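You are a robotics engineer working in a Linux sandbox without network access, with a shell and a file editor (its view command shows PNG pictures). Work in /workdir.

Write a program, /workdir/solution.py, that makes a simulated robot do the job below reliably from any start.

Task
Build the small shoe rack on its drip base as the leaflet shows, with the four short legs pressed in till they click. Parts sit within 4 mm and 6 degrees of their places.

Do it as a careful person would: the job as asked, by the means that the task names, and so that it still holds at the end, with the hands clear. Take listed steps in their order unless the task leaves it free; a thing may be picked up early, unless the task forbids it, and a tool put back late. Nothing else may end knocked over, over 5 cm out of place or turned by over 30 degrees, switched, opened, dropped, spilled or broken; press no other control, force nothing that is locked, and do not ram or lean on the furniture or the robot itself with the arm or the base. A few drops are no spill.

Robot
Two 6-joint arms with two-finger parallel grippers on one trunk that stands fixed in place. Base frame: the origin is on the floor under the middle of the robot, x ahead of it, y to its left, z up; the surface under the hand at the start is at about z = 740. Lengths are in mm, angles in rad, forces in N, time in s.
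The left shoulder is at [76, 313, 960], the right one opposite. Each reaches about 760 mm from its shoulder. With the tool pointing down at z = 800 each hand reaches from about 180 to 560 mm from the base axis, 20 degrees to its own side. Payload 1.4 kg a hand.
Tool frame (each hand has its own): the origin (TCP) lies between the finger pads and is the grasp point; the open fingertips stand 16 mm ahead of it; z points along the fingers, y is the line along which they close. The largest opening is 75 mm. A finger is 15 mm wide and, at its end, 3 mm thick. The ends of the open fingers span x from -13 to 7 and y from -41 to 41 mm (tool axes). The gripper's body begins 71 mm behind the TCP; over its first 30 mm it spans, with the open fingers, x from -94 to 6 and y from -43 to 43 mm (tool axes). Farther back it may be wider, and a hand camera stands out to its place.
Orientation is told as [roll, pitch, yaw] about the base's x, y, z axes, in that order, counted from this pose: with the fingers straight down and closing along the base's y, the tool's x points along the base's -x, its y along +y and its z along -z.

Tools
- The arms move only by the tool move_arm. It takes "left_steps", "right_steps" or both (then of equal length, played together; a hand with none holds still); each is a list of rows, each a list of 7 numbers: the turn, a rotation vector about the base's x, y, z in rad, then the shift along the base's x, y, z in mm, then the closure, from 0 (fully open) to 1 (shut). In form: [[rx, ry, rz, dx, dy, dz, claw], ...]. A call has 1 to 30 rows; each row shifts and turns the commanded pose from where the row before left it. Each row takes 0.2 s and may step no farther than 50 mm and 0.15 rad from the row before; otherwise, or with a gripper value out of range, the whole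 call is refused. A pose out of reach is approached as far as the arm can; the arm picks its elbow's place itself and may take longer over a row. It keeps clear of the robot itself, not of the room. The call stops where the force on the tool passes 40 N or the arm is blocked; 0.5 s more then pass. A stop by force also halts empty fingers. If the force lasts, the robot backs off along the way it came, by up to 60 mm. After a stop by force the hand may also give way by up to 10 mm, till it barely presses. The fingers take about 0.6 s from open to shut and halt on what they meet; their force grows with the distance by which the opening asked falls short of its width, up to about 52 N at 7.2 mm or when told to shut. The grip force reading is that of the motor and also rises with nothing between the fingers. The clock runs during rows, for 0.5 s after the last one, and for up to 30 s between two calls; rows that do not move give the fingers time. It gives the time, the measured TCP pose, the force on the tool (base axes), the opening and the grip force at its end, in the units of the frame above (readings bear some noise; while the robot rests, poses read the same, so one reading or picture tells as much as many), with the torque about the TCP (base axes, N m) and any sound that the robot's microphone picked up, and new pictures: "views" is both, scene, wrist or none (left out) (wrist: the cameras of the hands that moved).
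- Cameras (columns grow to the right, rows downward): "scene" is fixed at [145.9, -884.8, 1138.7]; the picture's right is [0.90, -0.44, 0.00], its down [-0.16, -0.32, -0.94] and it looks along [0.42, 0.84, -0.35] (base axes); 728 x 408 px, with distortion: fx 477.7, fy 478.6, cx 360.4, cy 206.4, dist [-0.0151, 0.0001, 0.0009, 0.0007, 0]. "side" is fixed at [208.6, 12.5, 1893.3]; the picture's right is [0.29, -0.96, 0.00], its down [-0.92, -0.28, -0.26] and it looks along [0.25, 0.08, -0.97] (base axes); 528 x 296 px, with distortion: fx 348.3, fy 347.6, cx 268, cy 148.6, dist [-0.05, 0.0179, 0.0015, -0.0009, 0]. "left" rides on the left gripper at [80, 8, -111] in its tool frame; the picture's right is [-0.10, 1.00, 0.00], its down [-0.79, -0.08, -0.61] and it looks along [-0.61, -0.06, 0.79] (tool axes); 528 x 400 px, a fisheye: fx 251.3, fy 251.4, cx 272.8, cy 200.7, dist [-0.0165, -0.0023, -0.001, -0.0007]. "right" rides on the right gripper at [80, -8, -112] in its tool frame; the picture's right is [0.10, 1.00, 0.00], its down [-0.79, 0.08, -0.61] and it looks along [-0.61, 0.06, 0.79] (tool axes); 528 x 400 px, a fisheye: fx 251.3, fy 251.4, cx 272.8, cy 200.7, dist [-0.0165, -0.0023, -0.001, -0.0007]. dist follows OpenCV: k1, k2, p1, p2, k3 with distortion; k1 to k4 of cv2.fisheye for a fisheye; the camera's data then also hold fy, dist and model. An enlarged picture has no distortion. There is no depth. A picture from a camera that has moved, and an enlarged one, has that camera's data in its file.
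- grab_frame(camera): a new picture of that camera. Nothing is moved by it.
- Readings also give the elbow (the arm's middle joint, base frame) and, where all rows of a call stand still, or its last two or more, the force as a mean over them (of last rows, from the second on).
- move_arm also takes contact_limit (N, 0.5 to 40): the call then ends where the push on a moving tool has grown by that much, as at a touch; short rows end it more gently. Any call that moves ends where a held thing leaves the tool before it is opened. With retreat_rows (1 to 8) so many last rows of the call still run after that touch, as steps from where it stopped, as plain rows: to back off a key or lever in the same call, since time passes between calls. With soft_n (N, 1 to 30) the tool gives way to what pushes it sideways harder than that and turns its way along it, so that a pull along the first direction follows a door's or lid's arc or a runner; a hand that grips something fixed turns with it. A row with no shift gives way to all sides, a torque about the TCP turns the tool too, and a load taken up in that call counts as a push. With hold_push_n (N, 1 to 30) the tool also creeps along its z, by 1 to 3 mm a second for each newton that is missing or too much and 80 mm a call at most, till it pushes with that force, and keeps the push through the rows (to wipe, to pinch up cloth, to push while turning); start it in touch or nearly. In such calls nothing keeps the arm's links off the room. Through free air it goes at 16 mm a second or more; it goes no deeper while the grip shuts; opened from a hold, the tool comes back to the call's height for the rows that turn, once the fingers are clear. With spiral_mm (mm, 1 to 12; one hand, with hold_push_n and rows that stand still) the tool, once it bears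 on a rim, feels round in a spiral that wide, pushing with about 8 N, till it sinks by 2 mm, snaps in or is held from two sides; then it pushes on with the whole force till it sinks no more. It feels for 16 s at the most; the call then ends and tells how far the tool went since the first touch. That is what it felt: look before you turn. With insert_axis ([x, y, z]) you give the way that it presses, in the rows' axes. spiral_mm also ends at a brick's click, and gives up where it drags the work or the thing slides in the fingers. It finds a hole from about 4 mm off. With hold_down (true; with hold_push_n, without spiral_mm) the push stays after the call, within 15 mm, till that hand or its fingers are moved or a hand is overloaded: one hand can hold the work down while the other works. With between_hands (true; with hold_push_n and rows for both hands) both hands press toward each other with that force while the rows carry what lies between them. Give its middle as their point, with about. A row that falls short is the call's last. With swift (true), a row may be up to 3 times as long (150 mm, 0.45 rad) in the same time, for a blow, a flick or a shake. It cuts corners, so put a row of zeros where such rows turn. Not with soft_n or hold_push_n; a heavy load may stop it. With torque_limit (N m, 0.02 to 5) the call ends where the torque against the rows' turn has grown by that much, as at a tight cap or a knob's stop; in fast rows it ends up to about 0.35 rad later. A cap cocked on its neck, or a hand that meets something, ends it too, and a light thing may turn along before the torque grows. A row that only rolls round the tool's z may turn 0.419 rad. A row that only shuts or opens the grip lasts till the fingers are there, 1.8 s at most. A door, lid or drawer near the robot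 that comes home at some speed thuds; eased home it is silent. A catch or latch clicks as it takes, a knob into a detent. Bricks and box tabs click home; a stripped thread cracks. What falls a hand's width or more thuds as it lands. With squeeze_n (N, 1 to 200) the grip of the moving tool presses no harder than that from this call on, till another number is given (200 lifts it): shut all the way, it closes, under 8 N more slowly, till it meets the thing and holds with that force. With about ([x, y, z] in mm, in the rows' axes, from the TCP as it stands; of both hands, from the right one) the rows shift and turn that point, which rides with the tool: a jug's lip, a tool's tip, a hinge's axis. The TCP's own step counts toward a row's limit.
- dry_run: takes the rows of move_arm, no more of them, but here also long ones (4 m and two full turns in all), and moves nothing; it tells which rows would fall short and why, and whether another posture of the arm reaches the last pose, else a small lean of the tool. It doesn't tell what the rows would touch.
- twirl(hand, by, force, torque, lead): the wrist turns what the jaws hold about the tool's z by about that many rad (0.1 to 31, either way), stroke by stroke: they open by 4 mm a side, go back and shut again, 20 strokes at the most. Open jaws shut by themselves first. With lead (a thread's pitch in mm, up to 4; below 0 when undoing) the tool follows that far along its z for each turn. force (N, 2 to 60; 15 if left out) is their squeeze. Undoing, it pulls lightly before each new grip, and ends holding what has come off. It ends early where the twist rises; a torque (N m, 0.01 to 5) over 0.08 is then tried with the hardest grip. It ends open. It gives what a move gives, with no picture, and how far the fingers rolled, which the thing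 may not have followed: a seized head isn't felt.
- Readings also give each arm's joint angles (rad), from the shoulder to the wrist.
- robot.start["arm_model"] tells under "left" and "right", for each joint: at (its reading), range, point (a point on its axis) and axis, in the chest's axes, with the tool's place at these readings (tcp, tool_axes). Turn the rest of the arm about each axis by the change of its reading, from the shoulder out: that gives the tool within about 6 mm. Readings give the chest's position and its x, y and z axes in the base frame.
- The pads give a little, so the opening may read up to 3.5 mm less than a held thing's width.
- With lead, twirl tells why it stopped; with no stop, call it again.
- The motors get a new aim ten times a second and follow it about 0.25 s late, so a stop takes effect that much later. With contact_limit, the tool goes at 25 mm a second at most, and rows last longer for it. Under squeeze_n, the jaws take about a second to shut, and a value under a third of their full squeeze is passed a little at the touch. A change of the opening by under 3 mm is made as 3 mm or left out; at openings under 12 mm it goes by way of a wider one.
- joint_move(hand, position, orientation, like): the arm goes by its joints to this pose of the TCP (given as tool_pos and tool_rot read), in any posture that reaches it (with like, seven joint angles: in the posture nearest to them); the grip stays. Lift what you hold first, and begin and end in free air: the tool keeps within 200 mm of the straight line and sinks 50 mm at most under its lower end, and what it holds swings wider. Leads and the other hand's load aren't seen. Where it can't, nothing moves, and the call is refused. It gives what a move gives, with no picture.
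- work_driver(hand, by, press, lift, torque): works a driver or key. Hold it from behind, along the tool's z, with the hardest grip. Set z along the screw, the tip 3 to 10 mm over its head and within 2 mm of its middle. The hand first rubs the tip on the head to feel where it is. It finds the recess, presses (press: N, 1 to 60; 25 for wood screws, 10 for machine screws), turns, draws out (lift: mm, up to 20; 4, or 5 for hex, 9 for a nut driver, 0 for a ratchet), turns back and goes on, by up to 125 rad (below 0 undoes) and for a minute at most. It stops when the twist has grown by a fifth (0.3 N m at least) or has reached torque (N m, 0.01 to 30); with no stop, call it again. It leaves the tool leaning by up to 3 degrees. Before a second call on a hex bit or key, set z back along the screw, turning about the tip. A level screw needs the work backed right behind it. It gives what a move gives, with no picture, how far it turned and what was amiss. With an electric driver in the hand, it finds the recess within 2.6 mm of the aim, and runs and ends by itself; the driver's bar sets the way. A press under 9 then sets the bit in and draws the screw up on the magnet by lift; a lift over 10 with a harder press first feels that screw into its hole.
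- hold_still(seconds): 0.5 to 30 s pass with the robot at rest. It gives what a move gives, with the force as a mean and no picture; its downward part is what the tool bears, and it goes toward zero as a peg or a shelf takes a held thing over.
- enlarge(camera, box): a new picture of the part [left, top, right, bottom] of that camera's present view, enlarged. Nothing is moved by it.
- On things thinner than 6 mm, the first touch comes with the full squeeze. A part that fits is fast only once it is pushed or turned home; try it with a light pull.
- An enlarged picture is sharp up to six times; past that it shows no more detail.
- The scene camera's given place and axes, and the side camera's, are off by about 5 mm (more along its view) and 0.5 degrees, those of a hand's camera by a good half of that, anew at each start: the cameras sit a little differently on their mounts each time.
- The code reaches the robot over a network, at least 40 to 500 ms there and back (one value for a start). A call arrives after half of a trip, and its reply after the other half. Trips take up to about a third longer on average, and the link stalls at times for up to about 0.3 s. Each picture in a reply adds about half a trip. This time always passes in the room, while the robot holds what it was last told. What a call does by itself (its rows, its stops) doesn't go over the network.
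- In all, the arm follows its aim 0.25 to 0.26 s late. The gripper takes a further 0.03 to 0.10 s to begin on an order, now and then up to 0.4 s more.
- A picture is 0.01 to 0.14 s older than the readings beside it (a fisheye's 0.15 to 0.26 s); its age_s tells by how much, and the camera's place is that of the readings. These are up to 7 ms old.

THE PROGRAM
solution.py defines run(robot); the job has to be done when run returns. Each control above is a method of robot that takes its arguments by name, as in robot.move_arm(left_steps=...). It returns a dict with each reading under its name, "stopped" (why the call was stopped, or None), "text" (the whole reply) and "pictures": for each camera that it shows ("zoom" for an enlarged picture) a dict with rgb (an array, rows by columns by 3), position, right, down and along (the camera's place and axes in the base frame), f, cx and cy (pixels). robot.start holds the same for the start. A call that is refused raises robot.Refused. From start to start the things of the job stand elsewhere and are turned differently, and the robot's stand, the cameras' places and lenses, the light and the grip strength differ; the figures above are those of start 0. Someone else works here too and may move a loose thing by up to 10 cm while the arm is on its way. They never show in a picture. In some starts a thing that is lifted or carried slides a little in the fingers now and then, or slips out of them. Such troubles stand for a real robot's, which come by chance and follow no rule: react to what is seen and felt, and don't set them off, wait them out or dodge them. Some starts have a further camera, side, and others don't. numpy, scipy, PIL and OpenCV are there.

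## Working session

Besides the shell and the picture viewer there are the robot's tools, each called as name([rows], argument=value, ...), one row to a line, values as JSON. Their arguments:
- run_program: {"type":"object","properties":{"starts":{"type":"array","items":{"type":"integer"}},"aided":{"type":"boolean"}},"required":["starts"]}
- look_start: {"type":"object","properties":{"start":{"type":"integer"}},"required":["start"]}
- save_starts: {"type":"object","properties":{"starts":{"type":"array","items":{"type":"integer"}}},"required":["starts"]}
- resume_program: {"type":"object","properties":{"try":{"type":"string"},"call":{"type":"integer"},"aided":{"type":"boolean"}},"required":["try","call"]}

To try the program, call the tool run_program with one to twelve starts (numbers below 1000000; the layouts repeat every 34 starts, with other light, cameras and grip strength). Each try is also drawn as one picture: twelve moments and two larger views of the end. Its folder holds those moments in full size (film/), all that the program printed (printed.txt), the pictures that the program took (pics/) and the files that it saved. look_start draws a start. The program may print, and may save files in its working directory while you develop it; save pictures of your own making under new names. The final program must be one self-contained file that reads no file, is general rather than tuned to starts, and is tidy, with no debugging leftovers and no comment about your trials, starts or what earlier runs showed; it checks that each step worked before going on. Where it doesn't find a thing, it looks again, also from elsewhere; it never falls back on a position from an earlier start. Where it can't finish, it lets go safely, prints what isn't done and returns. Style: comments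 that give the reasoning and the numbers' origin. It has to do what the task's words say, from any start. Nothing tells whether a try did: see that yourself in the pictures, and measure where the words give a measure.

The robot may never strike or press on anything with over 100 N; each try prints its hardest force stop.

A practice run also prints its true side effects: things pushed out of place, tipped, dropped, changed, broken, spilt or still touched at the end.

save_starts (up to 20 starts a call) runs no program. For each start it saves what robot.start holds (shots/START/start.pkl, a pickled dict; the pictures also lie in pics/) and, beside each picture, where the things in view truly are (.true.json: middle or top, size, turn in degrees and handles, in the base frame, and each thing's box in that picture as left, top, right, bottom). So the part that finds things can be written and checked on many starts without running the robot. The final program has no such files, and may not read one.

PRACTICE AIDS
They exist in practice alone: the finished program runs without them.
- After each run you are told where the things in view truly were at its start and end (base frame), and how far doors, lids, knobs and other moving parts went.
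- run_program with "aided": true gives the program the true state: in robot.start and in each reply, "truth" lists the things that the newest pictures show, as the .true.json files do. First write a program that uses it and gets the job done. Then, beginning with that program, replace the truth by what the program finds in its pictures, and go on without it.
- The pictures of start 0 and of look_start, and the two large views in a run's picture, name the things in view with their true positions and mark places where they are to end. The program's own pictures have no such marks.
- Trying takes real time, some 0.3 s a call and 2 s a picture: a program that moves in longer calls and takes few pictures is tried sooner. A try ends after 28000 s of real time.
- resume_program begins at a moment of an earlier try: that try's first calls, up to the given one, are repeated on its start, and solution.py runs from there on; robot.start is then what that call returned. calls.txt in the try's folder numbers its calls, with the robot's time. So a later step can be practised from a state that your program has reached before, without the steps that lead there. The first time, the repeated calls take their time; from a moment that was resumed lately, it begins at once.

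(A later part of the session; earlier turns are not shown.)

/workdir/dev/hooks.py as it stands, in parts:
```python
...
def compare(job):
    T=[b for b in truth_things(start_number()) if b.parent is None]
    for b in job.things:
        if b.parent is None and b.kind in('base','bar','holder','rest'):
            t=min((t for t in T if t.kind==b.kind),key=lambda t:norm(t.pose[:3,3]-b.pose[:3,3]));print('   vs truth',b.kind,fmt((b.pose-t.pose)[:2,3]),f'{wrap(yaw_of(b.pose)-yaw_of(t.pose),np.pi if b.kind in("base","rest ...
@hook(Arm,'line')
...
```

run_program(starts=[2,8,19,26,31,0,6,32,10,13,17,21], aided=true)

```text
start 2: the program ran to its end; ended at 124 s after 41 calls; force stops 0; side effects: none; picture: runs/023_start2/film.png
truly, at the start (base frame, mm): drip base middle [465.0, -115.0, 754.0], turned -88.0 degrees; long post middle [541.0, 318.0, 811.0], turned -96.0 degrees; long post middle [536.0, 271.0, 811.0], turned -96.0 degrees; long post middle [532.0, 225.0, 811.0], turned -96.0 degrees; long post middle [528.0, 178.0, 811.0], turned -96.0 degrees; side bar middle [222.0, 32.0, 762.0], turned -7.0 degrees; side bar middle [239.0, -324.0, 762.0], turned 174.0 degrees; shelf rod middle [447.0, -380.0, 763.0], turned -2.0 degrees; shelf rod middle [445.0, -418.0, 763.0], turned -2.0 degrees; shelf rod middle [444.0, -456.0, 763.0], turned -2.0 degrees; side bar middle [295.0, -13.0, 762.0], turned 170.0 degrees; side bar middle [314.0, -227.0, 762.0], turned -8.0 degrees; shelf rod middle [442.0, -494.0, 763.0], turned -2.0 degrees; shelf rod middle [440.0, -532.0, 763.0], turned -2.0 degrees; shelf rod middle [439.0, -570.0, 763.0], turned -2.0 degrees; hoop handle middle [410.0, 260.0, 784.0], turned -6.0 degrees
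truly, at the end (base frame, mm): drip base middle [465.0, -115.0, 754.0], turned -88.0 degrees; long post middle [541.0, 318.0, 811.0], turned -96.0 degrees; long post middle [536.0, 271.0, 811.0], turned -96.0 degrees; long post middle [532.0, 225.0, 811.0], turned -96.0 degrees; long post middle [528.0, 178.0, 811.0], turned -96.0 degrees; side bar middle [222.0, 32.0, 762.0], turned -7.0 degrees; side bar middle [239.0, -324.0, 762.0], turned 174.0 degrees; shelf rod middle [447.0, -380.0, 763.0], turned -2.0 degrees; shelf rod middle [445.0, -418.0, 763.0], turned -2.0 degrees; shelf rod middle [444.0, -456.0, 763.0], turned -2.0 degrees; side bar middle [295.0, -13.0, 762.0], turned 170.0 degrees; side bar middle [314.0, -227.0, 762.0], turned -8.0 degrees; shelf rod middle [442.0, -494.0, 763.0], turned -2.0 degrees; shelf rod middle [440.0, -532.0, 763.0], turned -2.0 degrees; shelf rod middle [439.0, -570.0, 763.0], turned -2.0 degrees; hoop handle middle [410.0, 260.0, 784.0], turned -6.0 degrees
                                                                                                                                                                                                                                                                                                                                                                                                                                                                                                                                                                                                                                                                                                                                                                                                                                                                                                                                                                                                                                                                                                                                                                                                                                                                                                                                                                                                                                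                                                                                                                                                                                                                                                                                                                                                                                                                                                                                                                                                                                                                                                                                                                                                                                                                                                                                                                                                                                                                                                                                                                                  Trouble("the bar can't be found")

start 8: the program ran to its end; ended at 117 s after 39 calls; force stops 0; side effects: none; picture: runs/023_start8/film.png
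truly, at the start (base frame, mm): drip base middle [437.0, 27.0, 754.0], turned 90.0 degrees; long post middle [547.0, 464.0, 811.0], turned -90.0 degrees; long post middle [547.0, 417.0, 811.0], turned -90.0 degrees; long post middle [547.0, 370.0, 811.0], turned -90.0 degrees; long post middle [547.0, 324.0, 811.0], turned -90.0 degrees; side bar middle [278.0, 167.0, 762.0], turned 159.0 degrees; side bar middle [225.0, -42.0, 762.0], turned 178.0 degrees; shelf rod middle [387.0, -206.0, 763.0], turned -10.0 degrees; shelf rod middle [381.0, -244.0, 763.0], turned -10.0 degrees; shelf rod middle [374.0, -281.0, 763.0], turned -10.0 degrees; side bar middle [459.0, 250.0, 762.0], turned -91.0 degrees; side bar middle [289.0, -25.0, 762.0], turned -4.0 degrees; shelf rod middle [367.0, -319.0, 763.0], turned -10.0 degrees; shelf rod middle [361.0, -356.0, 763.0], turned -10.0 degrees; shelf rod middle [354.0, -393.0, 763.0], turned -10.0 degrees; hoop handle middle [422.0, 394.0, 784.0], turned 0.0 degrees
truly, at the end (base frame, mm): drip base middle [437.0, 27.0, 754.0], turned 90.0 degrees; long post middle [547.0, 464.0, 811.0], turned -90.0 degrees; long post middle [547.0, 417.0, 811.0], turned -90.0 degrees; long post middle [547.0, 370.0, 811.0], turned -90.0 degrees; long post middle [547.0, 324.0, 811.0], turned -90.0 degrees; side bar middle [278.0, 167.0, 762.0], turned 159.0 degrees; side bar middle [225.0, -42.0, 762.0], turned 178.0 degrees; shelf rod middle [387.0, -206.0, 763.0], turned -10.0 degrees; shelf rod middle [381.0, -244.0, 763.0], turned -10.0 degrees; shelf rod middle [374.0, -281.0, 763.0], turned -10.0 degrees; side bar middle [459.0, 250.0, 762.0], turned -91.0 degrees; side bar middle [289.0, -25.0, 762.0], turned -4.0 degrees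; shelf rod middle [367.0, -319.0, 763.0], turned -10.0 degrees; shelf rod middle [361.0, -356.0, 763.0], turned -10.0 degrees; shelf rod middle [354.0, -393.0, 763.0], turned -10.0 degrees; hoop handle middle [422.0, 394.0, 784.0], turned 0.0 degrees
                                                                                                                                                                                                                                                                                                                                                                                                                                                                                                                                                                                                                                                                                                                                                                                                                                                                                                                                                                                                                                                                                                                                                                                                                                                                                                                                                                                                                                                                                                                                                                                                                                                                                                                                                                                                                                                                                                                                                                                                                                                                                                                                                                                                                                    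                                                                                                                                                                                                                                                                                                                           Trouble("the holder can't be found")

start 19: the program ran to its end; ended at 139 s after 38 calls; force stops 0; side effects: none; picture: runs/023_start19/film.png
truly, at the start (base frame, mm): drip base middle [469.0, 23.0, 754.0], turned -78.0 degrees; long post middle [424.0, 454.0, 811.0], turned -78.0 degrees; long post middle [434.0, 408.0, 811.0], turned -78.0 degrees; long post middle [444.0, 362.0, 811.0], turned -78.0 degrees; long post middle [453.0, 317.0, 811.0], turned -78.0 degrees; side bar middle [215.0, 113.0, 762.0], turned -2.0 degrees; side bar middle [251.0, -177.0, 762.0], turned 177.0 degrees; shelf rod middle [492.0, -264.0, 763.0], turned -12.0 degrees; shelf rod middle [484.0, -301.0, 763.0], turned -12.0 degrees; shelf rod middle [476.0, -338.0, 763.0], turned -12.0 degrees; side bar middle [274.0, 94.0, 762.0], turned -170.0 degrees; side bar middle [298.0, -87.0, 762.0], turned -2.0 degrees; shelf rod middle [468.0, -376.0, 763.0], turned -12.0 degrees; shelf rod middle [460.0, -413.0, 763.0], turned -12.0 degrees; shelf rod middle [452.0, -450.0, 763.0], turned -12.0 degrees; hoop handle middle [316.0, 360.0, 784.0], turned 12.0 degrees
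truly, at the end (base frame, mm): drip base middle [469.0, 23.0, 754.0], turned -78.0 degrees; long post middle [424.0, 454.0, 811.0], turned -78.0 degrees; long post middle [434.0, 408.0, 811.0], turned -78.0 degrees; long post middle [444.0, 362.0, 811.0], turned -78.0 degrees; long post middle [453.0, 317.0, 811.0], turned -78.0 degrees; side bar middle [215.0, 113.0, 762.0], turned -2.0 degrees; side bar middle [251.0, -177.0, 762.0], turned 177.0 degrees; shelf rod middle [492.0, -264.0, 763.0], turned -12.0 degrees; shelf rod middle [484.0, -301.0, 763.0], turned -12.0 degrees; shelf rod middle [476.0, -338.0, 763.0], turned -12.0 degrees; side bar middle [274.0, 94.0, 762.0], turned -170.0 degrees; side bar middle [298.0, -87.0, 762.0], turned -2.0 degrees; shelf rod middle [468.0, -376.0, 763.0], turned -12.0 degrees; shelf rod middle [460.0, -413.0, 763.0], turned -12.0 degrees; shelf rod middle [452.0, -450.0, 763.0], turned -12.0 degrees; hoop handle middle [316.0, 360.0, 784.0], turned 12.0 degrees
                                                                                                                                                                                                                                                                                                                                                                                                                                                                                                                                                                                                                                                                                                                                                                                                                                                                                                                                                                                                                                                                                                                                                                                                                                                                                                                                                                                                                            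                                                                                                                                                                                                                                                                                                                                                                                                                                                                                                                                                                                                                                                                                                                                                                                                                                                                                                                                                                                                                                                                                                                                   Trouble("the holder can't be found")

start 26: the program ran to its end; ended at 116 s after 42 calls; force stops 0; side effects: none; picture: runs/023_start26/film.png
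truly, at the start (base frame, mm): drip base middle [533.0, 91.0, 754.0], turned -92.0 degrees; long post middle [550.0, 469.0, 811.0], turned -100.0 degrees; long post middle [542.0, 423.0, 811.0], turned -100.0 degrees; long post middle [533.0, 377.0, 811.0], turned -100.0 degrees; long post middle [525.0, 331.0, 811.0], turned -100.0 degrees; side bar middle [344.0, 161.0, 762.0], turned -4.0 degrees; side bar middle [316.0, -38.0, 762.0], turned -16.0 degrees; shelf rod middle [465.0, -184.0, 763.0], turned 7.0 degrees; shelf rod middle [469.0, -222.0, 763.0], turned 7.0 degrees; shelf rod middle [474.0, -260.0, 763.0], turned 7.0 degrees; side bar middle [398.0, 155.0, 762.0], turned 180.0 degrees; side bar middle [400.0, -51.0, 762.0], turned 2.0 degrees; shelf rod middle [478.0, -297.0, 763.0], turned 7.0 degrees; shelf rod middle [483.0, -335.0, 763.0], turned 7.0 degrees; shelf rod middle [488.0, -373.0, 763.0], turned 7.0 degrees; hoop handle middle [414.0, 422.0, 784.0], turned -10.0 degrees
truly, at the end (base frame, mm): drip base middle [533.0, 91.0, 754.0], turned -92.0 degrees; long post middle [550.0, 469.0, 811.0], turned -100.0 degrees; long post middle [542.0, 423.0, 811.0], turned -100.0 degrees; long post middle [533.0, 377.0, 811.0], turned -100.0 degrees; long post middle [525.0, 331.0, 811.0], turned -100.0 degrees; side bar middle [344.0, 161.0, 762.0], turned -4.0 degrees; side bar middle [316.0, -38.0, 762.0], turned -16.0 degrees; shelf rod middle [465.0, -184.0, 763.0], turned 7.0 degrees; shelf rod middle [469.0, -222.0, 763.0], turned 7.0 degrees; shelf rod middle [474.0, -260.0, 763.0], turned 7.0 degrees; side bar middle [398.0, 155.0, 762.0], turned 180.0 degrees; side bar middle [400.0, -51.0, 762.0], turned 2.0 degrees; shelf rod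 middle [478.0, -297.0, 763.0], turned 7.0 degrees; shelf rod middle [483.0, -335.0, 763.0], turned 7.0 degrees; shelf rod middle [488.0, -373.0, 763.0], turned 7.0 degrees; hoop handle middle [414.0, 422.0, 784.0], turned -10.0 degrees
                                                                                                                                                                                                                                                                                                                                                                                                                                                                                                                                                                                                                                                                                                                                                                                                                                                                                                                                                                                                                                                                                                                                                                                                                                                                                                                                                                                                                                                                                                                                                                                                                                                                                                                                                                                                                                                                                                                                                                                                                                                                                                                                                                                                                                                   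                                                                                                                                                                                                                                                                                                                                            DONE

start 31: the program ran to its end; ended at 65 s after 26 calls; force stops 0; side effects: none; picture: runs/023_start31/film.png
truly, at the start (base frame, mm): drip base middle [607.0, -27.0, 754.0], turned 179.0 degrees; long post middle [621.0, 454.0, 811.0], turned -79.0 degrees; long post middle [630.0, 409.0, 811.0], turned -79.0 degrees; long post middle [638.0, 363.0, 811.0], turned -79.0 degrees; long post middle [647.0, 317.0, 811.0], turned -79.0 degrees; side bar middle [577.0, 205.0, 762.0], turned 85.0 degrees; side bar middle [324.0, 76.0, 762.0], turned -20.0 degrees; shelf rod middle [475.0, -239.0, 763.0], turned 1.0 degrees; shelf rod middle [476.0, -277.0, 763.0], turned 1.0 degrees; shelf rod middle [477.0, -315.0, 763.0], turned 1.0 degrees; side bar middle [398.0, 105.0, 762.0], turned -180.0 degrees; side bar middle [479.0, -178.0, 762.0], turned -87.0 degrees; shelf rod middle [478.0, -353.0, 763.0], turned 1.0 degrees; shelf rod middle [478.0, -391.0, 763.0], turned 1.0 degrees; shelf rod middle [479.0, -429.0, 763.0], turned 1.0 degrees; hoop handle middle [511.0, 363.0, 784.0], turned 11.0 degrees
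truly, at the end (base frame, mm): drip base middle [607.0, -27.0, 754.0], turned 179.0 degrees; long post middle [621.0, 454.0, 811.0], turned -79.0 degrees; long post middle [630.0, 409.0, 811.0], turned -79.0 degrees; long post middle [638.0, 363.0, 811.0], turned -79.0 degrees; long post middle [647.0, 317.0, 811.0], turned -79.0 degrees; side bar middle [577.0, 205.0, 762.0], turned 85.0 degrees; side bar middle [324.0, 76.0, 762.0], turned -20.0 degrees; shelf rod middle [475.0, -239.0, 763.0], turned 1.0 degrees; shelf rod middle [476.0, -277.0, 763.0], turned 1.0 degrees; shelf rod middle [477.0, -315.0, 763.0], turned 1.0 degrees; side bar middle [398.0, 105.0, 762.0], turned -180.0 degrees; side bar middle [479.0, -178.0, 762.0], turned -87.0 degrees; shelf rod middle [478.0, -353.0, 763.0], turned 1.0 degrees; shelf rod middle [478.0, -391.0, 763.0], turned 1.0 degrees; shelf rod middle [479.0, -429.0, 763.0], turned 1.0 degrees; hoop handle middle [511.0, 363.0, 784.0], turned 11.0 degrees
                                                                                                                                                                                                                                                                                                                                                                                                                                                                                                                                                                                                                                                                                                                                                                                                                                                                                                                                                                                                                                                                                                                                                                                                                                                                                                                                                                                                                                      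                                                                                                                                                                                                                                                                                                                                                                                                                                                                                                                                                                                                                                                                                                                                                                                                                                                                                                                                                                                                                                                                                                                                                         DONE

start 0: the program ran to its end; ended at 95 s after 35 calls; force stops 0; side effects: none; picture: runs/023_start0/film.png
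truly, at the start (base frame, mm): drip base middle [527.0, 20.0, 754.0], turned -86.0 degrees; long post middle [629.0, 392.0, 811.0], turned -96.0 degrees; long post middle [624.0, 346.0, 811.0], turned -96.0 degrees; long post middle [620.0, 299.0, 811.0], turned -96.0 degrees; long post middle [615.0, 253.0, 811.0], turned -96.0 degrees; side bar middle [331.0, 347.0, 762.0], turned 16.0 degrees; side bar middle [288.0, -42.0, 762.0], turned -165.0 degrees; shelf rod middle [493.0, -248.0, 763.0], turned -12.0 degrees; shelf rod middle [485.0, -285.0, 763.0], turned -12.0 degrees; shelf rod middle [477.0, -322.0, 763.0], turned -12.0 degrees; side bar middle [366.0, 104.0, 762.0], turned -168.0 degrees; side bar middle [371.0, -113.0, 762.0], turned 16.0 degrees; shelf rod middle [470.0, -359.0, 763.0], turned -12.0 degrees; shelf rod middle [462.0, -397.0, 763.0], turned -12.0 degrees; shelf rod middle [454.0, -434.0, 763.0], turned -12.0 degrees; hoop handle middle [498.0, 335.0, 784.0], turned -6.0 degrees
truly, at the end (base frame, mm): drip base middle [527.0, 20.0, 754.0], turned -86.0 degrees; long post middle [629.0, 392.0, 811.0], turned -96.0 degrees; long post middle [624.0, 346.0, 811.0], turned -96.0 degrees; long post middle [620.0, 299.0, 811.0], turned -96.0 degrees; long post middle [615.0, 253.0, 811.0], turned -96.0 degrees; side bar middle [331.0, 347.0, 762.0], turned 16.0 degrees; side bar middle [288.0, -42.0, 762.0], turned -165.0 degrees; shelf rod middle [493.0, -248.0, 763.0], turned -12.0 degrees; shelf rod middle [485.0, -285.0, 763.0], turned -12.0 degrees; shelf rod middle [477.0, -322.0, 763.0], turned -12.0 degrees; side bar middle [366.0, 104.0, 762.0], turned -168.0 degrees; side bar middle [371.0, -113.0, 762.0], turned 16.0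 degrees; shelf rod middle [470.0, -359.0, 763.0], turned -12.0 degrees; shelf rod middle [462.0, -397.0, 763.0], turned -12.0 degrees; shelf rod middle [454.0, -434.0, 763.0], turned -12.0 degrees; hoop handle middle [498.0, 335.0, 784.0], turned -6.0 degrees
                                                                                                                                                                                                                                                                                                                                                                                                                                                                                                                                                                                                                                                                                                                                                                                                                                                                                                                                                                                                                                                                                                                                                                                                                                                                                                                                                                                                                                                                                                                                                                                                                                                                                                                                                                                                                                                                                                                                                                                                                                                                                                                                                                                                                           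                                                                                                                                                                                                                                                                                                                                                                    DONE

start 6: the program ran to its end; ended at 77 s after 28 calls; force stops 0; side effects: none; picture: runs/023_start6/film.png
truly, at the start (base frame, mm): drip base middle [573.0, -33.0, 754.0], turned 104.0 degrees; long post middle [612.0, 340.0, 811.0], turned -115.0 degrees; long post middle [593.0, 298.0, 811.0], turned -115.0 degrees; long post middle [573.0, 256.0, 811.0], turned -115.0 degrees; long post middle [553.0, 214.0, 811.0], turned -115.0 degrees; side bar middle [375.0, 53.0, 762.0], turned 13.0 degrees; side bar middle [327.0, -188.0, 762.0], turned 177.0 degrees; shelf rod middle [562.0, -280.0, 763.0], turned 2.0 degrees; shelf rod middle [563.0, -318.0, 763.0], turned 2.0 degrees; shelf rod middle [564.0, -356.0, 763.0], turned 2.0 degrees; side bar middle [315.0, 134.0, 762.0], turned -1.0 degrees; side bar middle [371.0, -200.0, 762.0], turned -1.0 degrees; shelf rod middle [565.0, -394.0, 763.0], turned 2.0 degrees; shelf rod middle [566.0, -432.0, 763.0], turned 2.0 degrees; shelf rod middle [567.0, -469.0, 763.0], turned 2.0 degrees; hoop handle middle [470.0, 330.0, 784.0], turned -25.0 degrees
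truly, at the end (base frame, mm): drip base middle [573.0, -33.0, 754.0], turned 104.0 degrees; long post middle [612.0, 340.0, 811.0], turned -115.0 degrees; long post middle [593.0, 298.0, 811.0], turned -115.0 degrees; long post middle [573.0, 256.0, 811.0], turned -115.0 degrees; long post middle [553.0, 214.0, 811.0], turned -115.0 degrees; side bar middle [375.0, 53.0, 762.0], turned 13.0 degrees; side bar middle [327.0, -188.0, 762.0], turned 177.0 degrees; shelf rod middle [562.0, -280.0, 763.0], turned 2.0 degrees; shelf rod middle [563.0, -318.0, 763.0], turned 2.0 degrees; shelf rod middle [564.0, -356.0, 763.0], turned 2.0 degrees; side bar middle [315.0, 134.0, 762.0], turned -1.0 degrees; side bar middle [371.0, -200.0, 762.0], turned -1.0 degrees; shelf rod middle [565.0, -394.0, 763.0], turned 2.0 degrees; shelf rod middle [566.0, -432.0, 763.0], turned 2.0 degrees; shelf rod middle [567.0, -469.0, 763.0], turned 2.0 degrees; hoop handle middle [470.0, 330.0, 784.0], turned -25.0 degrees
                                                                                                                                                                                                                                                                                                                                                                                                                                                                                                                                                                                                                                                                                                                                                                                                                                                                                                                                                                                                                                                                                                                                                                                                                                                                                                                                                                                                                                   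                                                                                                                                                                                                                                                                                                                                                                                                                                                                                                                                                                                                                                                                                                                                                                                                                                                                                                                                                                                                                                                                                                                                                            DONE

start 32: the program ran to its end; ended at 77 s after 28 calls; force stops 0; side effects: none; picture: runs/023_start32/film.png
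truly, at the start (base frame, mm): drip base middle [579.0, -122.0, 754.0], turned 165.0 degrees; long post middle [626.0, 345.0, 811.0], turned -96.0 degrees; long post middle [621.0, 298.0, 811.0], turned -96.0 degrees; long post middle [616.0, 252.0, 811.0], turned -96.0 degrees; long post middle [612.0, 205.0, 811.0], turned -96.0 degrees; side bar middle [314.0, 116.0, 762.0], turned 40.0 degrees; side bar middle [260.0, -181.0, 762.0], turned -178.0 degrees; shelf rod middle [544.0, -329.0, 763.0], turned -8.0 degrees; shelf rod middle [538.0, -366.0, 763.0], turned -8.0 degrees; shelf rod middle [533.0, -404.0, 763.0], turned -8.0 degrees; side bar middle [546.0, 91.0, 762.0], turned -109.0 degrees; side bar middle [320.0, -94.0, 762.0], turned 7.0 degrees; shelf rod middle [527.0, -441.0, 763.0], turned -8.0 degrees; shelf rod middle [522.0, -479.0, 763.0], turned -8.0 degrees; shelf rod middle [516.0, -517.0, 763.0], turned -8.0 degrees; hoop handle middle [494.0, 287.0, 784.0], turned -6.0 degrees
truly, at the end (base frame, mm): drip base middle [579.0, -122.0, 754.0], turned 165.0 degrees; long post middle [626.0, 345.0, 811.0], turned -96.0 degrees; long post middle [621.0, 298.0, 811.0], turned -96.0 degrees; long post middle [616.0, 252.0, 811.0], turned -96.0 degrees; long post middle [612.0, 205.0, 811.0], turned -96.0 degrees; side bar middle [314.0, 116.0, 762.0], turned 40.0 degrees; side bar middle [260.0, -181.0, 762.0], turned -178.0 degrees; shelf rod middle [544.0, -329.0, 763.0], turned -8.0 degrees; shelf rod middle [538.0, -366.0, 763.0], turned -8.0 degrees; shelf rod middle [533.0, -404.0, 763.0], turned -8.0 degrees; side bar middle [546.0, 91.0, 762.0], turned -109.0 degrees; side bar middle [320.0, -94.0, 762.0], turned 7.0 degrees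; shelf rod middle [527.0, -441.0, 763.0], turned -8.0 degrees; shelf rod middle [522.0, -479.0, 763.0], turned -8.0 degrees; shelf rod middle [516.0, -517.0, 763.0], turned -8.0 degrees; hoop handle middle [494.0, 287.0, 784.0], turned -6.0 degrees
                                                                                                                                                                                                                                                                                                                                                                                                                                                                                                                                                                                                                                                                                                                                                                                                                                                                                                                                                                                                                                                                                                                                                                                                                                                                                                                                                                                                                                                                                                                                                                                                                                                                                                                                                                                                                                                                                                                                                                                                                                                                                                                                                                                                                                      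                                                                                                                                                                                                                                                                                                                                                         DONE

start 10: the program ran to its end; ended at 84 s after 32 calls; force stops 0; side effects: none; picture: runs/023_start10/film.png
truly, at the start (base frame, mm): drip base middle [532.0, -26.0, 754.0], turned -96.0 degrees; long post middle [549.0, 406.0, 811.0], turned -80.0 degrees; long post middle [557.0, 360.0, 811.0], turned -80.0 degrees; long post middle [565.0, 314.0, 811.0], turned -80.0 degrees; long post middle [573.0, 268.0, 811.0], turned -80.0 degrees; side bar middle [306.0, 14.0, 762.0], turned -1.0 degrees; side bar middle [290.0, -195.0, 762.0], turned -172.0 degrees; shelf rod middle [544.0, -290.0, 763.0], turned 0.0 degrees; shelf rod middle [544.0, -328.0, 763.0], turned 0.0 degrees; shelf rod middle [544.0, -366.0, 763.0], turned 0.0 degrees; side bar middle [357.0, 78.0, 762.0], turned 174.0 degrees; side bar middle [362.0, -124.0, 762.0], turned -11.0 degrees; shelf rod middle [544.0, -404.0, 763.0], turned 0.0 degrees; shelf rod middle [543.0, -442.0, 763.0], turned 0.0 degrees; shelf rod middle [543.0, -480.0, 763.0], turned 0.0 degrees; hoop handle middle [438.0, 316.0, 784.0], turned 10.0 degrees
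truly, at the end (base frame, mm): drip base middle [532.0, -26.0, 754.0], turned -96.0 degrees; long post middle [549.0, 406.0, 811.0], turned -80.0 degrees; long post middle [557.0, 360.0, 811.0], turned -80.0 degrees; long post middle [565.0, 314.0, 811.0], turned -80.0 degrees; long post middle [573.0, 268.0, 811.0], turned -80.0 degrees; side bar middle [306.0, 14.0, 762.0], turned -1.0 degrees; side bar middle [290.0, -195.0, 762.0], turned -172.0 degrees; shelf rod middle [544.0, -290.0, 763.0], turned 0.0 degrees; shelf rod middle [544.0, -328.0, 763.0], turned 0.0 degrees; shelf rod middle [544.0, -366.0, 763.0], turned 0.0 degrees; side bar middle [357.0, 78.0, 762.0], turned 174.0 degrees; side bar middle [362.0, -124.0, 762.0], turned -11.0 degrees; shelf rod middle [544.0, -404.0, 763.0], turned 0.0 degrees; shelf rod middle [543.0, -442.0, 763.0], turned 0.0 degrees; shelf rod middle [543.0, -480.0, 763.0], turned 0.0 degrees; hoop handle middle [438.0, 316.0, 784.0], turned 10.0 degrees
                                                                                                                                                                                                                                                                                                                                                                                                                                                                                                                                                                                                                                                                                                                                                                                                                                                                                                                                                                                                                                                                                                                                                                                                                                                                                                                                                                                                                                      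                                                                                                                                                                                                                                                                                                                                                                                                                                                                                                                                                                                                                                                                                                                                                                                                                                                                                                                                                                                                                                                                                                                                                         DONE

start 13: the program ran to its end; ended at 76 s after 28 calls; force stops 0; side effects: none; picture: runs/023_start13/film.png
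truly, at the start (base frame, mm): drip base middle [574.0, -21.0, 754.0], turned 87.0 degrees; long post middle [487.0, 445.0, 811.0], turned -90.0 degrees; long post middle [487.0, 398.0, 811.0], turned -90.0 degrees; long post middle [487.0, 351.0, 811.0], turned -90.0 degrees; long post middle [487.0, 305.0, 811.0], turned -90.0 degrees; side bar middle [398.0, -7.0, 762.0], turned 6.0 degrees; side bar middle [274.0, -171.0, 762.0], turned 177.0 degrees; shelf rod middle [554.0, -270.0, 763.0], turned 7.0 degrees; shelf rod middle [559.0, -308.0, 763.0], turned 7.0 degrees; shelf rod middle [563.0, -345.0, 763.0], turned 7.0 degrees; side bar middle [367.0, 165.0, 762.0], turned 144.0 degrees; side bar middle [342.0, -121.0, 762.0], turned 0.0 degrees; shelf rod middle [568.0, -383.0, 763.0], turned 7.0 degrees; shelf rod middle [573.0, -421.0, 763.0], turned 7.0 degrees; shelf rod middle [577.0, -459.0, 763.0], turned 7.0 degrees; hoop handle middle [362.0, 374.0, 784.0], turned 0.0 degrees
truly, at the end (base frame, mm): drip base middle [574.0, -21.0, 754.0], turned 87.0 degrees; long post middle [487.0, 445.0, 811.0], turned -90.0 degrees; long post middle [487.0, 398.0, 811.0], turned -90.0 degrees; long post middle [487.0, 351.0, 811.0], turned -90.0 degrees; long post middle [487.0, 305.0, 811.0], turned -90.0 degrees; side bar middle [398.0, -7.0, 762.0], turned 6.0 degrees; side bar middle [274.0, -171.0, 762.0], turned 177.0 degrees; shelf rod middle [554.0, -270.0, 763.0], turned 7.0 degrees; shelf rod middle [559.0, -308.0, 763.0], turned 7.0 degrees; shelf rod middle [563.0, -345.0, 763.0], turned 7.0 degrees; side bar middle [367.0, 165.0, 762.0], turned 144.0 degrees; side bar middle [342.0, -121.0, 762.0], turned 0.0 degrees; shelf rod middle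 [568.0, -383.0, 763.0], turned 7.0 degrees; shelf rod middle [573.0, -421.0, 763.0], turned 7.0 degrees; shelf rod middle [577.0, -459.0, 763.0], turned 7.0 degrees; hoop handle middle [362.0, 374.0, 784.0], turned 0.0 degrees
                                                                                                                                                                                                                                                                                                                                                                                                                                                                                                                                                                                                                                                                                                                                                                                                                                                                                                                                                                                                                                                                                                                                                                                                                                                                                                                                                                                                                                                                                                                                                                                                                                                                                                                                                                                                                                                                                                                                                                                                                                                                                                                                                                                                                                                            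                                                                                                                                                                                                                                                                                                                                   DONE

start 17: the program ran to its end; ended at 67 s after 26 calls; force stops 0; side effects: none; picture: runs/023_start17/film.png
truly, at the start (base frame, mm): drip base middle [557.0, 33.0, 754.0], turned -90.0 degrees; long post middle [578.0, 503.0, 811.0], turned -65.0 degrees; long post middle [598.0, 460.0, 811.0], turned -65.0 degrees; long post middle [618.0, 418.0, 811.0], turned -65.0 degrees; long post middle [638.0, 376.0, 811.0], turned -65.0 degrees; side bar middle [250.0, -21.0, 762.0], turned -179.0 degrees; side bar middle [302.0, -66.0, 762.0], turned 176.0 degrees; shelf rod middle [526.0, -242.0, 763.0], turned 21.0 degrees; shelf rod middle [539.0, -278.0, 763.0], turned 21.0 degrees; shelf rod middle [552.0, -313.0, 763.0], turned 21.0 degrees; side bar middle [408.0, 127.0, 762.0], turned -176.0 degrees; side bar middle [366.0, -64.0, 762.0], turned -2.0 degrees; shelf rod middle [566.0, -349.0, 763.0], turned 21.0 degrees; shelf rod middle [579.0, -384.0, 763.0], turned 21.0 degrees; shelf rod middle [593.0, -420.0, 763.0], turned 21.0 degrees; hoop handle middle [495.0, 386.0, 784.0], turned 25.0 degrees
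truly, at the end (base frame, mm): drip base middle [557.0, 33.0, 754.0], turned -90.0 degrees; long post middle [578.0, 503.0, 811.0], turned -65.0 degrees; long post middle [598.0, 460.0, 811.0], turned -65.0 degrees; long post middle [618.0, 418.0, 811.0], turned -65.0 degrees; long post middle [638.0, 376.0, 811.0], turned -65.0 degrees; side bar middle [250.0, -21.0, 762.0], turned -179.0 degrees; side bar middle [302.0, -66.0, 762.0], turned 176.0 degrees; shelf rod middle [526.0, -242.0, 763.0], turned 21.0 degrees; shelf rod middle [539.0, -278.0, 763.0], turned 21.0 degrees; shelf rod middle [552.0, -313.0, 763.0], turned 21.0 degrees; side bar middle [408.0, 127.0, 762.0], turned -176.0 degrees; side bar middle [366.0, -64.0, 762.0], turned -2.0 degrees; shelf rod middle [566.0, -349.0, 763.0], turned 21.0 degrees; shelf rod middle [579.0, -384.0, 763.0], turned 21.0 degrees; shelf rod middle [593.0, -420.0, 763.0], turned 21.0 degrees; hoop handle middle [495.0, 386.0, 784.0], turned 25.0 degrees
                                                                                                                                                                                                                                                                                                                                                                                                                                                                                                                                                                                                                                                                                                                                                                                                                                                                                                                                                                                                                                                                                                                                                                                                                                                                                                                                                                                                                                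                                                                                                                                                                                                                                                                                                                                                                                                                                                                                                                                                                                                                                                                                                                                                                                                                                                                                                                                                                                                                                                                                                                                                               DONE

start 21: the program ran to its end; ended at 75 s after 28 calls; force stops 0; side effects: none; picture: runs/023_start21/film.png
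truly, at the start (base frame, mm): drip base middle [598.0, -31.0, 754.0], turned 87.0 degrees; long post middle [633.0, 374.0, 811.0], turned -108.0 degrees; long post middle [619.0, 330.0, 811.0], turned -108.0 degrees; long post middle [604.0, 285.0, 811.0], turned -108.0 degrees; long post middle [590.0, 241.0, 811.0], turned -108.0 degrees; side bar middle [321.0, 217.0, 762.0], turned -3.0 degrees; side bar middle [465.0, -33.0, 762.0], turned 180.0 degrees; shelf rod middle [485.0, -344.0, 763.0], turned 16.0 degrees; shelf rod middle [495.0, -381.0, 763.0], turned 16.0 degrees; shelf rod middle [506.0, -417.0, 763.0], turned 16.0 degrees; side bar middle [348.0, -65.0, 762.0], turned 173.0 degrees; side bar middle [420.0, -195.0, 762.0], turned -2.0 degrees; shelf rod middle [517.0, -453.0, 763.0], turned 16.0 degrees; shelf rod middle [527.0, -490.0, 763.0], turned 16.0 degrees; shelf rod middle [538.0, -526.0, 763.0], turned 16.0 degrees; hoop handle middle [493.0, 347.0, 784.0], turned -18.0 degrees
truly, at the end (base frame, mm): drip base middle [598.0, -31.0, 754.0], turned 87.0 degrees; long post middle [633.0, 374.0, 811.0], turned -108.0 degrees; long post middle [619.0, 330.0, 811.0], turned -108.0 degrees; long post middle [604.0, 285.0, 811.0], turned -108.0 degrees; long post middle [590.0, 241.0, 811.0], turned -108.0 degrees; side bar middle [321.0, 217.0, 762.0], turned -3.0 degrees; side bar middle [465.0, -33.0, 762.0], turned 180.0 degrees; shelf rod middle [485.0, -344.0, 763.0], turned 16.0 degrees; shelf rod middle [495.0, -381.0, 763.0], turned 16.0 degrees; shelf rod middle [506.0, -417.0, 763.0], turned 16.0 degrees; side bar middle [348.0, -65.0, 762.0], turned 173.0 degrees; side bar middle [420.0, -195.0, 762.0], turned -2.0 degrees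; shelf rod middle [517.0, -453.0, 763.0], turned 16.0 degrees; shelf rod middle [527.0, -490.0, 763.0], turned 16.0 degrees; shelf rod middle [538.0, -526.0, 763.0], turned 16.0 degrees; hoop handle middle [493.0, 347.0, 784.0], turned -18.0 degrees
                                                                                                                                                                                                                                                                                                                                                                                                                                                                                                                                                                                                                                                                                                                                                                                                                                                                                                                                                                                                                                                                                                                                                                                                                                                                                                                                                                                                                                                                                                                                                                                                                                                                                                                                                                                                                                                                                                                                                                                                                                                                                                                                                                                                                                     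                                                                                                                                                                                                                                                                                                                                                          DONE
```

```bash
cd /workdir; for d in runs/023_*; do echo == $d $(grep -c scout $d/printed.txt) scouts; grep -E "vs truth|Trouble|Error|!!|find bar face" $d/printed.txt | cut -c1-150 | sed 's/   vs truth//; s/      find//' | tr '\n' ';'; echo; done
```

```text
== runs/023_start0 10 scouts
 bar face [388. 103.] -169 hit 65/109 worst 0.00; bar face [356. 347.] -164 hit 103/71 worst 0.00; bar face [ 390. -115.] 15 hit 58/86 worst 0.00; bar face [308. -42.] -166 hit 56/100 worst 0.00; base [21.4 -3.5] -0.9; bar [22.0 -0.7] -0.6; bar [23.2 -0.2] -0.2; bar [19.4 -1.5] -0.5; bar [20.1 -0.4] -0.6; rest [15.5 -3.5] -0.2; holder [23.6 -2.5] -0.3;
== runs/023_start10 9 scouts
 bar face [ 364. -133.] 168 hit 81/43 worst 0.00; bar face [365.  73.] 173 hit 45/99 worst 0.00; bar face [313.   9.] -2 hit 56/98 worst 0.00; bar face [ 294. -200.] 7 hit 108/51 worst 0.00; base [6.0 -9.6] -0.4; bar [4.4 -7.0] -1.1; bar [8.3 -5.5] -1.1; bar [6.9 -4.9] -0.3; bar [3.4 -5.2] -0.8; rest [-0.9 -10.3] -1.1; holder [12.4 -7.4] -1.0;
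== runs/023_start13 7 scouts
 bar face [353. 165.] -36 hit 102/50 worst 0.00; bar face [384.  -8.] -174 hit 84/54 worst 0.00; bar face [ 327. -122.] 180 hit 88/52 worst 0.00; bar face [ 260. -172.] 177 hit 75/115 worst 0.00; base [-14.0 -0.6] 0.5; bar [-14.2 1.1] -0.2; bar [-15.0 -0.1] 0.2; bar [-15.0 -0.8] -0.3; rest [-13.6 -1.6] -0.3; bar [-14.3 -0.8] 0.0; holder [-15.1 0.9] -0.2;
== runs/023_start17 5 scouts
 bar face [411. 125.] 4 hit 107/54 worst 0.00; bar face [366. -70.] -2 hit 33/68 worst 0.00; bar face [252. -24.] 0 hit 109/68 worst 0.00; bar face [304. -70.] 175 hit 56/99 worst 0.00; base [2.9 -5.7] -1.0; holder [7.1 -4.6] -0.6; bar [3.6 -4.1] -0.8; bar [1.6 -4.8] -0.3; bar [2.2 -3.5] -1.0; bar [2.3 -4.2] -0.6; rest [0.1 -9.2] -1.3;
== runs/023_start19 18 scouts
    raise Trouble(f"the {wanted[0][0].kind if self.base else 'base'} can't be found");dbg.Trouble: the holder can't be found;                                                                                                                                                      ;
== runs/023_start2 18 scouts
    raise Trouble(f"the {wanted[0][0].kind if self.base else 'base'} can't be found");dbg.Trouble: the bar can't be found;                                                                                                                                                      ;
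== runs/023_start21 6 scouts
 bar face [ 419. -196.] 178 hit 94/67 worst 0.00; bar face [465. -33.] 179 hit 45/83 worst 0.00; bar face [322. 217.] -4 hit 81/103 worst 0.00; bar face [347. -66.] 172 hit 34/91 worst 0.00; base [-0.9 -1.9] -0.5; holder [1.4 -1.1] -0.0; bar [-2.6 -1.0] -0.3; bar [-0.3 -0.9] -0.8; bar [0.5 1.0] -0.8; bar [-0.8 -1.0] -0.7; rest [-3.8 -5.9] 0.3;
== runs/023_start26 13 scouts
 bar face [412. -52.] 1 hit 44/84 worst 0.00; bar face [328. -39.] 164 hit 95/61 worst 0.00; bar face [411. 155.] 180 hit 53/86 worst 0.00; bar face [357. 160.] -5 hit 61/101 worst 0.00; base [12.7 -1.4] -0.3; bar [11.5 -1.7] -0.8; rest [9.3 -2.3] -0.4; bar [11.3 -0.9] -0.6; bar [12.7 -0.8] -0.3; bar [12.8 -0.5] -0.7; holder [13.2 -0.7] -0.4;
== runs/023_start31 5 scouts
 bar face [ 479. -180.] 93 hit 73/45 worst 0.00; bar face [406. 102.] -180 hit 48/89 worst 0.00; bar face [333.  74.] -20 hit 72/94 worst 0.00; bar face [586. 206.] -95 hit 98/55 worst 0.00; base [8.5 0.8] 0.3; bar [8.0 2.2] 0.3; bar [7.5 0.3] 0.3; bar [8.5 1.3] 0.1; bar [9.2 0.8] -0.3; rest [8.4 -3.2] 0.4; holder [8.9 0.9] 0.1;
== runs/023_start32 7 scouts
 bar face [312. -92.] 8 hit 57/78 worst 0.00; bar face [305. 119.] 41 hit 58/105 worst 0.00; bar face [537.  96.] -108 hit 56/73 worst 0.00; bar face [ 255. -178.] 2 hit 119/58 worst 0.00; base [-6.1 6.1] 0.9; bar [-6.8 3.3] 1.2; bar [-9.3 3.2] 0.7; bar [-8.7 5.7] 1.1; holder [-10.8 5.9] 0.3; bar [-5.6 2.2] 0.1; rest [-2.9 4.4] 0.1;
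== runs/023_start6 6 scouts
 bar face [383.  56.] 12 hit 68/96 worst 0.00; bar face [324. 137.] -2 hit 62/99 worst 0.00; bar face [ 374. -201.] 178 hit 81/56 worst 0.00; bar face [ 330. -186.] -4 hit 113/66 worst 0.00; base [5.9 -2.6] -1.5; holder [11.8 0.4] -1.4; bar [7.4 2.4] -0.4; bar [8.5 4.2] -0.8; bar [3.0 0.7] -1.4; bar [2.6 1.7] -1.1; rest [-2.5 -2.5] -1.6;
== runs/023_start8 18 scouts
    raise Trouble(f"the {wanted[0][0].kind if self.base else 'base'} can't be found");dbg.Trouble: the holder can't be found;                                                                                                                                                      ;
```

```bash
cd /workdir && for s in 8 19; do grep -E "scout|find (holder|base)" runs/023_start$s/printed.txt | cut -c1-230 | head -40; done
```

```text
      find base 0.77 [439.  25.] 89 hit 191/272 worst 0.00
  [3] scout1 l [4.1 1.4 -0.6 1.0 0.7 -0.2] known ['base'] hints [] 0.5s cpu 1
      find base 0.89 [438.  27.] -90 hit 248/303 worst 0.00
  [6] scout2 r [0.8 -1.9 -1.1 -1.4 -0.3 -0.6] known ['base'] hints [] 0.4s cpu 2
  [8] scout3 l [-0.4 1.2 3.9 -0.0 0.2 0.4] known ['base', 'bar', 'bar'] hints [(0.78, array([ 382., -310.,  763.])), (0.65, array([282., 167., 762.]))] 0.3s cpu 5
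  [10] scout4 r [-2.7 1.2 -0.1 0.9 -0.2 -0.4] known ['base', 'bar', 'bar', 'bar'] hints [(0.77, array([ 382., -310.,  763.])), (0.57, array([ 640., -670.,  762.]))] 0.2s cpu 8
  [12] scout5 l [-3.0 -5.6 -0.9 0.6 -0.8 0.3] known ['base', 'bar', 'bar', 'bar', 'rest'] hints [(0.51, array([296., -12., 762.]))] 0.4s cpu 10
  [14] scout6 r [2.5 -1.7 -2.4 0.9 -0.1 -0.4] known ['base', 'bar', 'bar', 'bar', 'rest'] hints [(0.48, array([292., -36., 762.]))] 0.4s cpu 12
  [16] scout7 l [-0.5 3.7 0.7 0.0 -0.4 -0.0] known ['base', 'bar', 'bar', 'bar', 'rest'] hints [(0.3, array([255., 621., 796.])), (0.49, array([296., -16., 762.]))] 0.4s cpu 14
  [18] scout8 r [2.0 -2.5 0.4 -0.0 0.4 -0.2] known ['base', 'bar', 'bar', 'bar', 'rest'] hints [(0.3, array([255., 621., 796.])), (0.49, array([296., -16., 762.]))] 0.4s cpu 17
  [20] scout9 l [1.9 -0.4 1.5 -0.5 0.6 -0.1] known ['base', 'bar', 'bar', 'bar', 'rest'] hints [(0.3, array([255., 621., 796.])), (0.5, array([296., -16., 762.]))] 0.4s cpu 20
  [22] scout10 r [3.2 -3.0 -0.3 0.2 0.6 -0.3] known ['base', 'bar', 'bar', 'bar', 'rest'] hints [(0.3, array([255., 621., 796.])), (0.5, array([296., -16., 762.]))] 0.4s cpu 22
  [24] scout11 l [2.5 -0.7 -3.0 0.1 0.0 -0.3] known ['base', 'bar', 'bar', 'bar', 'rest'] hints [(0.3, array([255., 621., 796.])), (0.51, array([296., -16., 762.]))] 0.5s cpu 25
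  [26] scout12 r [-1.3 0.3 -1.1 -0.0 -0.2 -0.0] known ['base', 'bar', 'bar', 'bar', 'rest'] hints [(0.3, array([255., 621., 796.])), (0.51, array([293., -36., 762.]))] 0.4s cpu 28
  [28] scout13 l [-0.6 0.5 -1.8 0.2 -0.3 0.0] known ['base', 'bar', 'bar', 'bar', 'rest'] hints [(0.3, array([255., 621., 796.])), (0.51, array([293., -36., 762.]))] 0.4s cpu 30
  [30] scout14 r [2.9 -1.5 -1.4 0.5 -0.2 -0.0] known ['base', 'bar', 'bar', 'bar', 'rest'] hints [(0.31, array([255., 621., 796.])), (0.52, array([296., -16., 762.]))] 0.4s cpu 33
  [32] scout15 l [0.9 -1.8 0.7 0.1 0.4 -0.0] known ['base', 'bar', 'bar', 'bar', 'rest'] hints [(0.51, array([296., -16., 762.]))] 0.3s cpu 35
  [34] scout16 r [-0.1 -0.4 -0.7 -0.1 -0.1 -0.1] known ['base', 'bar', 'bar', 'bar', 'rest'] hints [(0.53, array([296., -16., 762.]))] 0.4s cpu 37
  [36] scout17 l [-0.9 0.1 1.6 -0.0 -0.1 -0.3] known ['base', 'bar', 'bar', 'bar', 'rest'] hints [(0.52, array([296., -16., 762.]))] 0.4s cpu 39
  [39] scout18 r [0.0 0.0 0.0 0.0 0.0 0.0] known ['base', 'bar', 'bar', 'bar', 'rest'] hints [(0.55, array([ 640., -670.,  762.]))] 0.0s cpu 41
      find base 0.79 [460.  -2.] 102 hit 217/315 worst 0.00
  [3] scout1 l [4.7 -0.5 11.9 1.5 2.9 -0.2] known ['base'] hints [] 0.5s cpu 2
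      find base 0.77 [473.  14.] -81 hit 264/328 worst 0.00
  [6] scout2 r [-15.2 -19.2 0.3 1.1 -8.2 4.0] known ['base'] hints [] 0.5s cpu 2
  [8] scout3 l [-0.4 -8.7 -8.0 0.3 0.9 0.3] known ['base'] hints [(0.66, array([ 285., -124.,  762.]))] 0.2s cpu 5
      find holder 0.32 [249.  78.] 179 hit 84/347 worst 0.03
  [10] scout4 r [-3.1 -18.8 -4.3 -2.1 -1.4 0.1] known ['base', 'bar'] hints [(0.54, array([ 236., -256.,  762.]))] 0.2s cpu 9
  [12] scout5 l [-3.9 1.9 0.6 -0.2 0.3 -0.4] known ['base', 'bar', 'bar'] hints [(0.57, array([ 241., -212.,  762.]))] 0.2s cpu 13
  [14] scout6 r [-1.2 -3.7 3.0 -0.0 -0.8 0.5] known ['base', 'bar', 'bar'] hints [(0.56, array([ 241., -212.,  762.]))] 0.3s cpu 17
  [16] scout7 l [0.4 -1.8 1.8 -1.1 0.1 -0.2] known ['base', 'bar', 'bar', 'bar'] hints [(0.48, array([679., 666., 762.]))] 0.1s cpu 21
  [18] scout8 r [-5.6 1.8 1.4 0.6 -0.6 0.0] known ['base', 'bar', 'bar', 'bar'] hints [(0.44, array([210.,  96., 762.]))] 0.3s cpu 25
  [20] scout9 l [-4.6 -7.6 -1.7 0.5 -0.4 0.7] known ['base', 'bar', 'bar', 'bar'] hints [(0.45, array([212.,  88., 762.]))] 0.3s cpu 29
  [22] scout10 r [0.3 -6.2 1.1 0.0 -0.5 0.3] known ['base', 'bar', 'bar', 'bar'] hints [(0.47, array([ 252., -193.,  762.]))] 0.3s cpu 33
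  [24] scout11 l [0.5 -2.2 -4.1 0.9 -1.1 -0.3] known ['base', 'bar', 'bar', 'bar'] hints [(0.45, array([ 252., -192.,  762.]))] 0.2s cpu 36
  [26] scout12 r [1.4 -0.2 -0.4 0.7 0.2 0.0] known ['base', 'bar', 'bar', 'bar'] hints [(0.47, array([ 252., -192.,  762.]))] 0.3s cpu 40
  [28] scout13 l [-1.1 -6.1 -3.1 1.3 -0.9 0.1] known ['base', 'bar', 'bar', 'bar'] hints [(0.46, array([ 252., -192.,  762.]))] 0.2s cpu 43
  [30] scout14 r [-1.2 -2.5 -4.2 0.8 -0.1 -0.0] known ['base', 'bar', 'bar', 'bar'] hints [(0.46, array([ 252., -192.,  762.]))] 0.2s cpu 46
  [32] scout15 l [-3.4 -5.6 0.4 2.0 0.7 -0.5] known ['base', 'bar', 'bar', 'bar'] hints [(0.41, array([ 252., -192.,  762.]))] 0.3s cpu 49
  [34] scout16 r [1.8 -0.5 -0.4 -0.7 0.3 -0.6] known ['base', 'bar', 'bar', 'bar'] hints [(0.45, array([657., 665., 762.]))] 0.2s cpu 53
  [36] scout17 l [5.1 -2.9 0.9 -1.2 0.2 -0.0] known ['base', 'bar', 'bar', 'bar'] hints [(0.58, array([ 454., -385.,  763.])), (0.47, array([348., 592., 762.]))] 0.2s cpu 57
  [38] scout18 r [0.1 -5.3 3.0 -1.0 -0.4 -0.4] known ['base', 'bar', 'bar', 'bar'] hints [(0.69, array([ 458., -385.,  763.]))] 0.3s cpu 61
```

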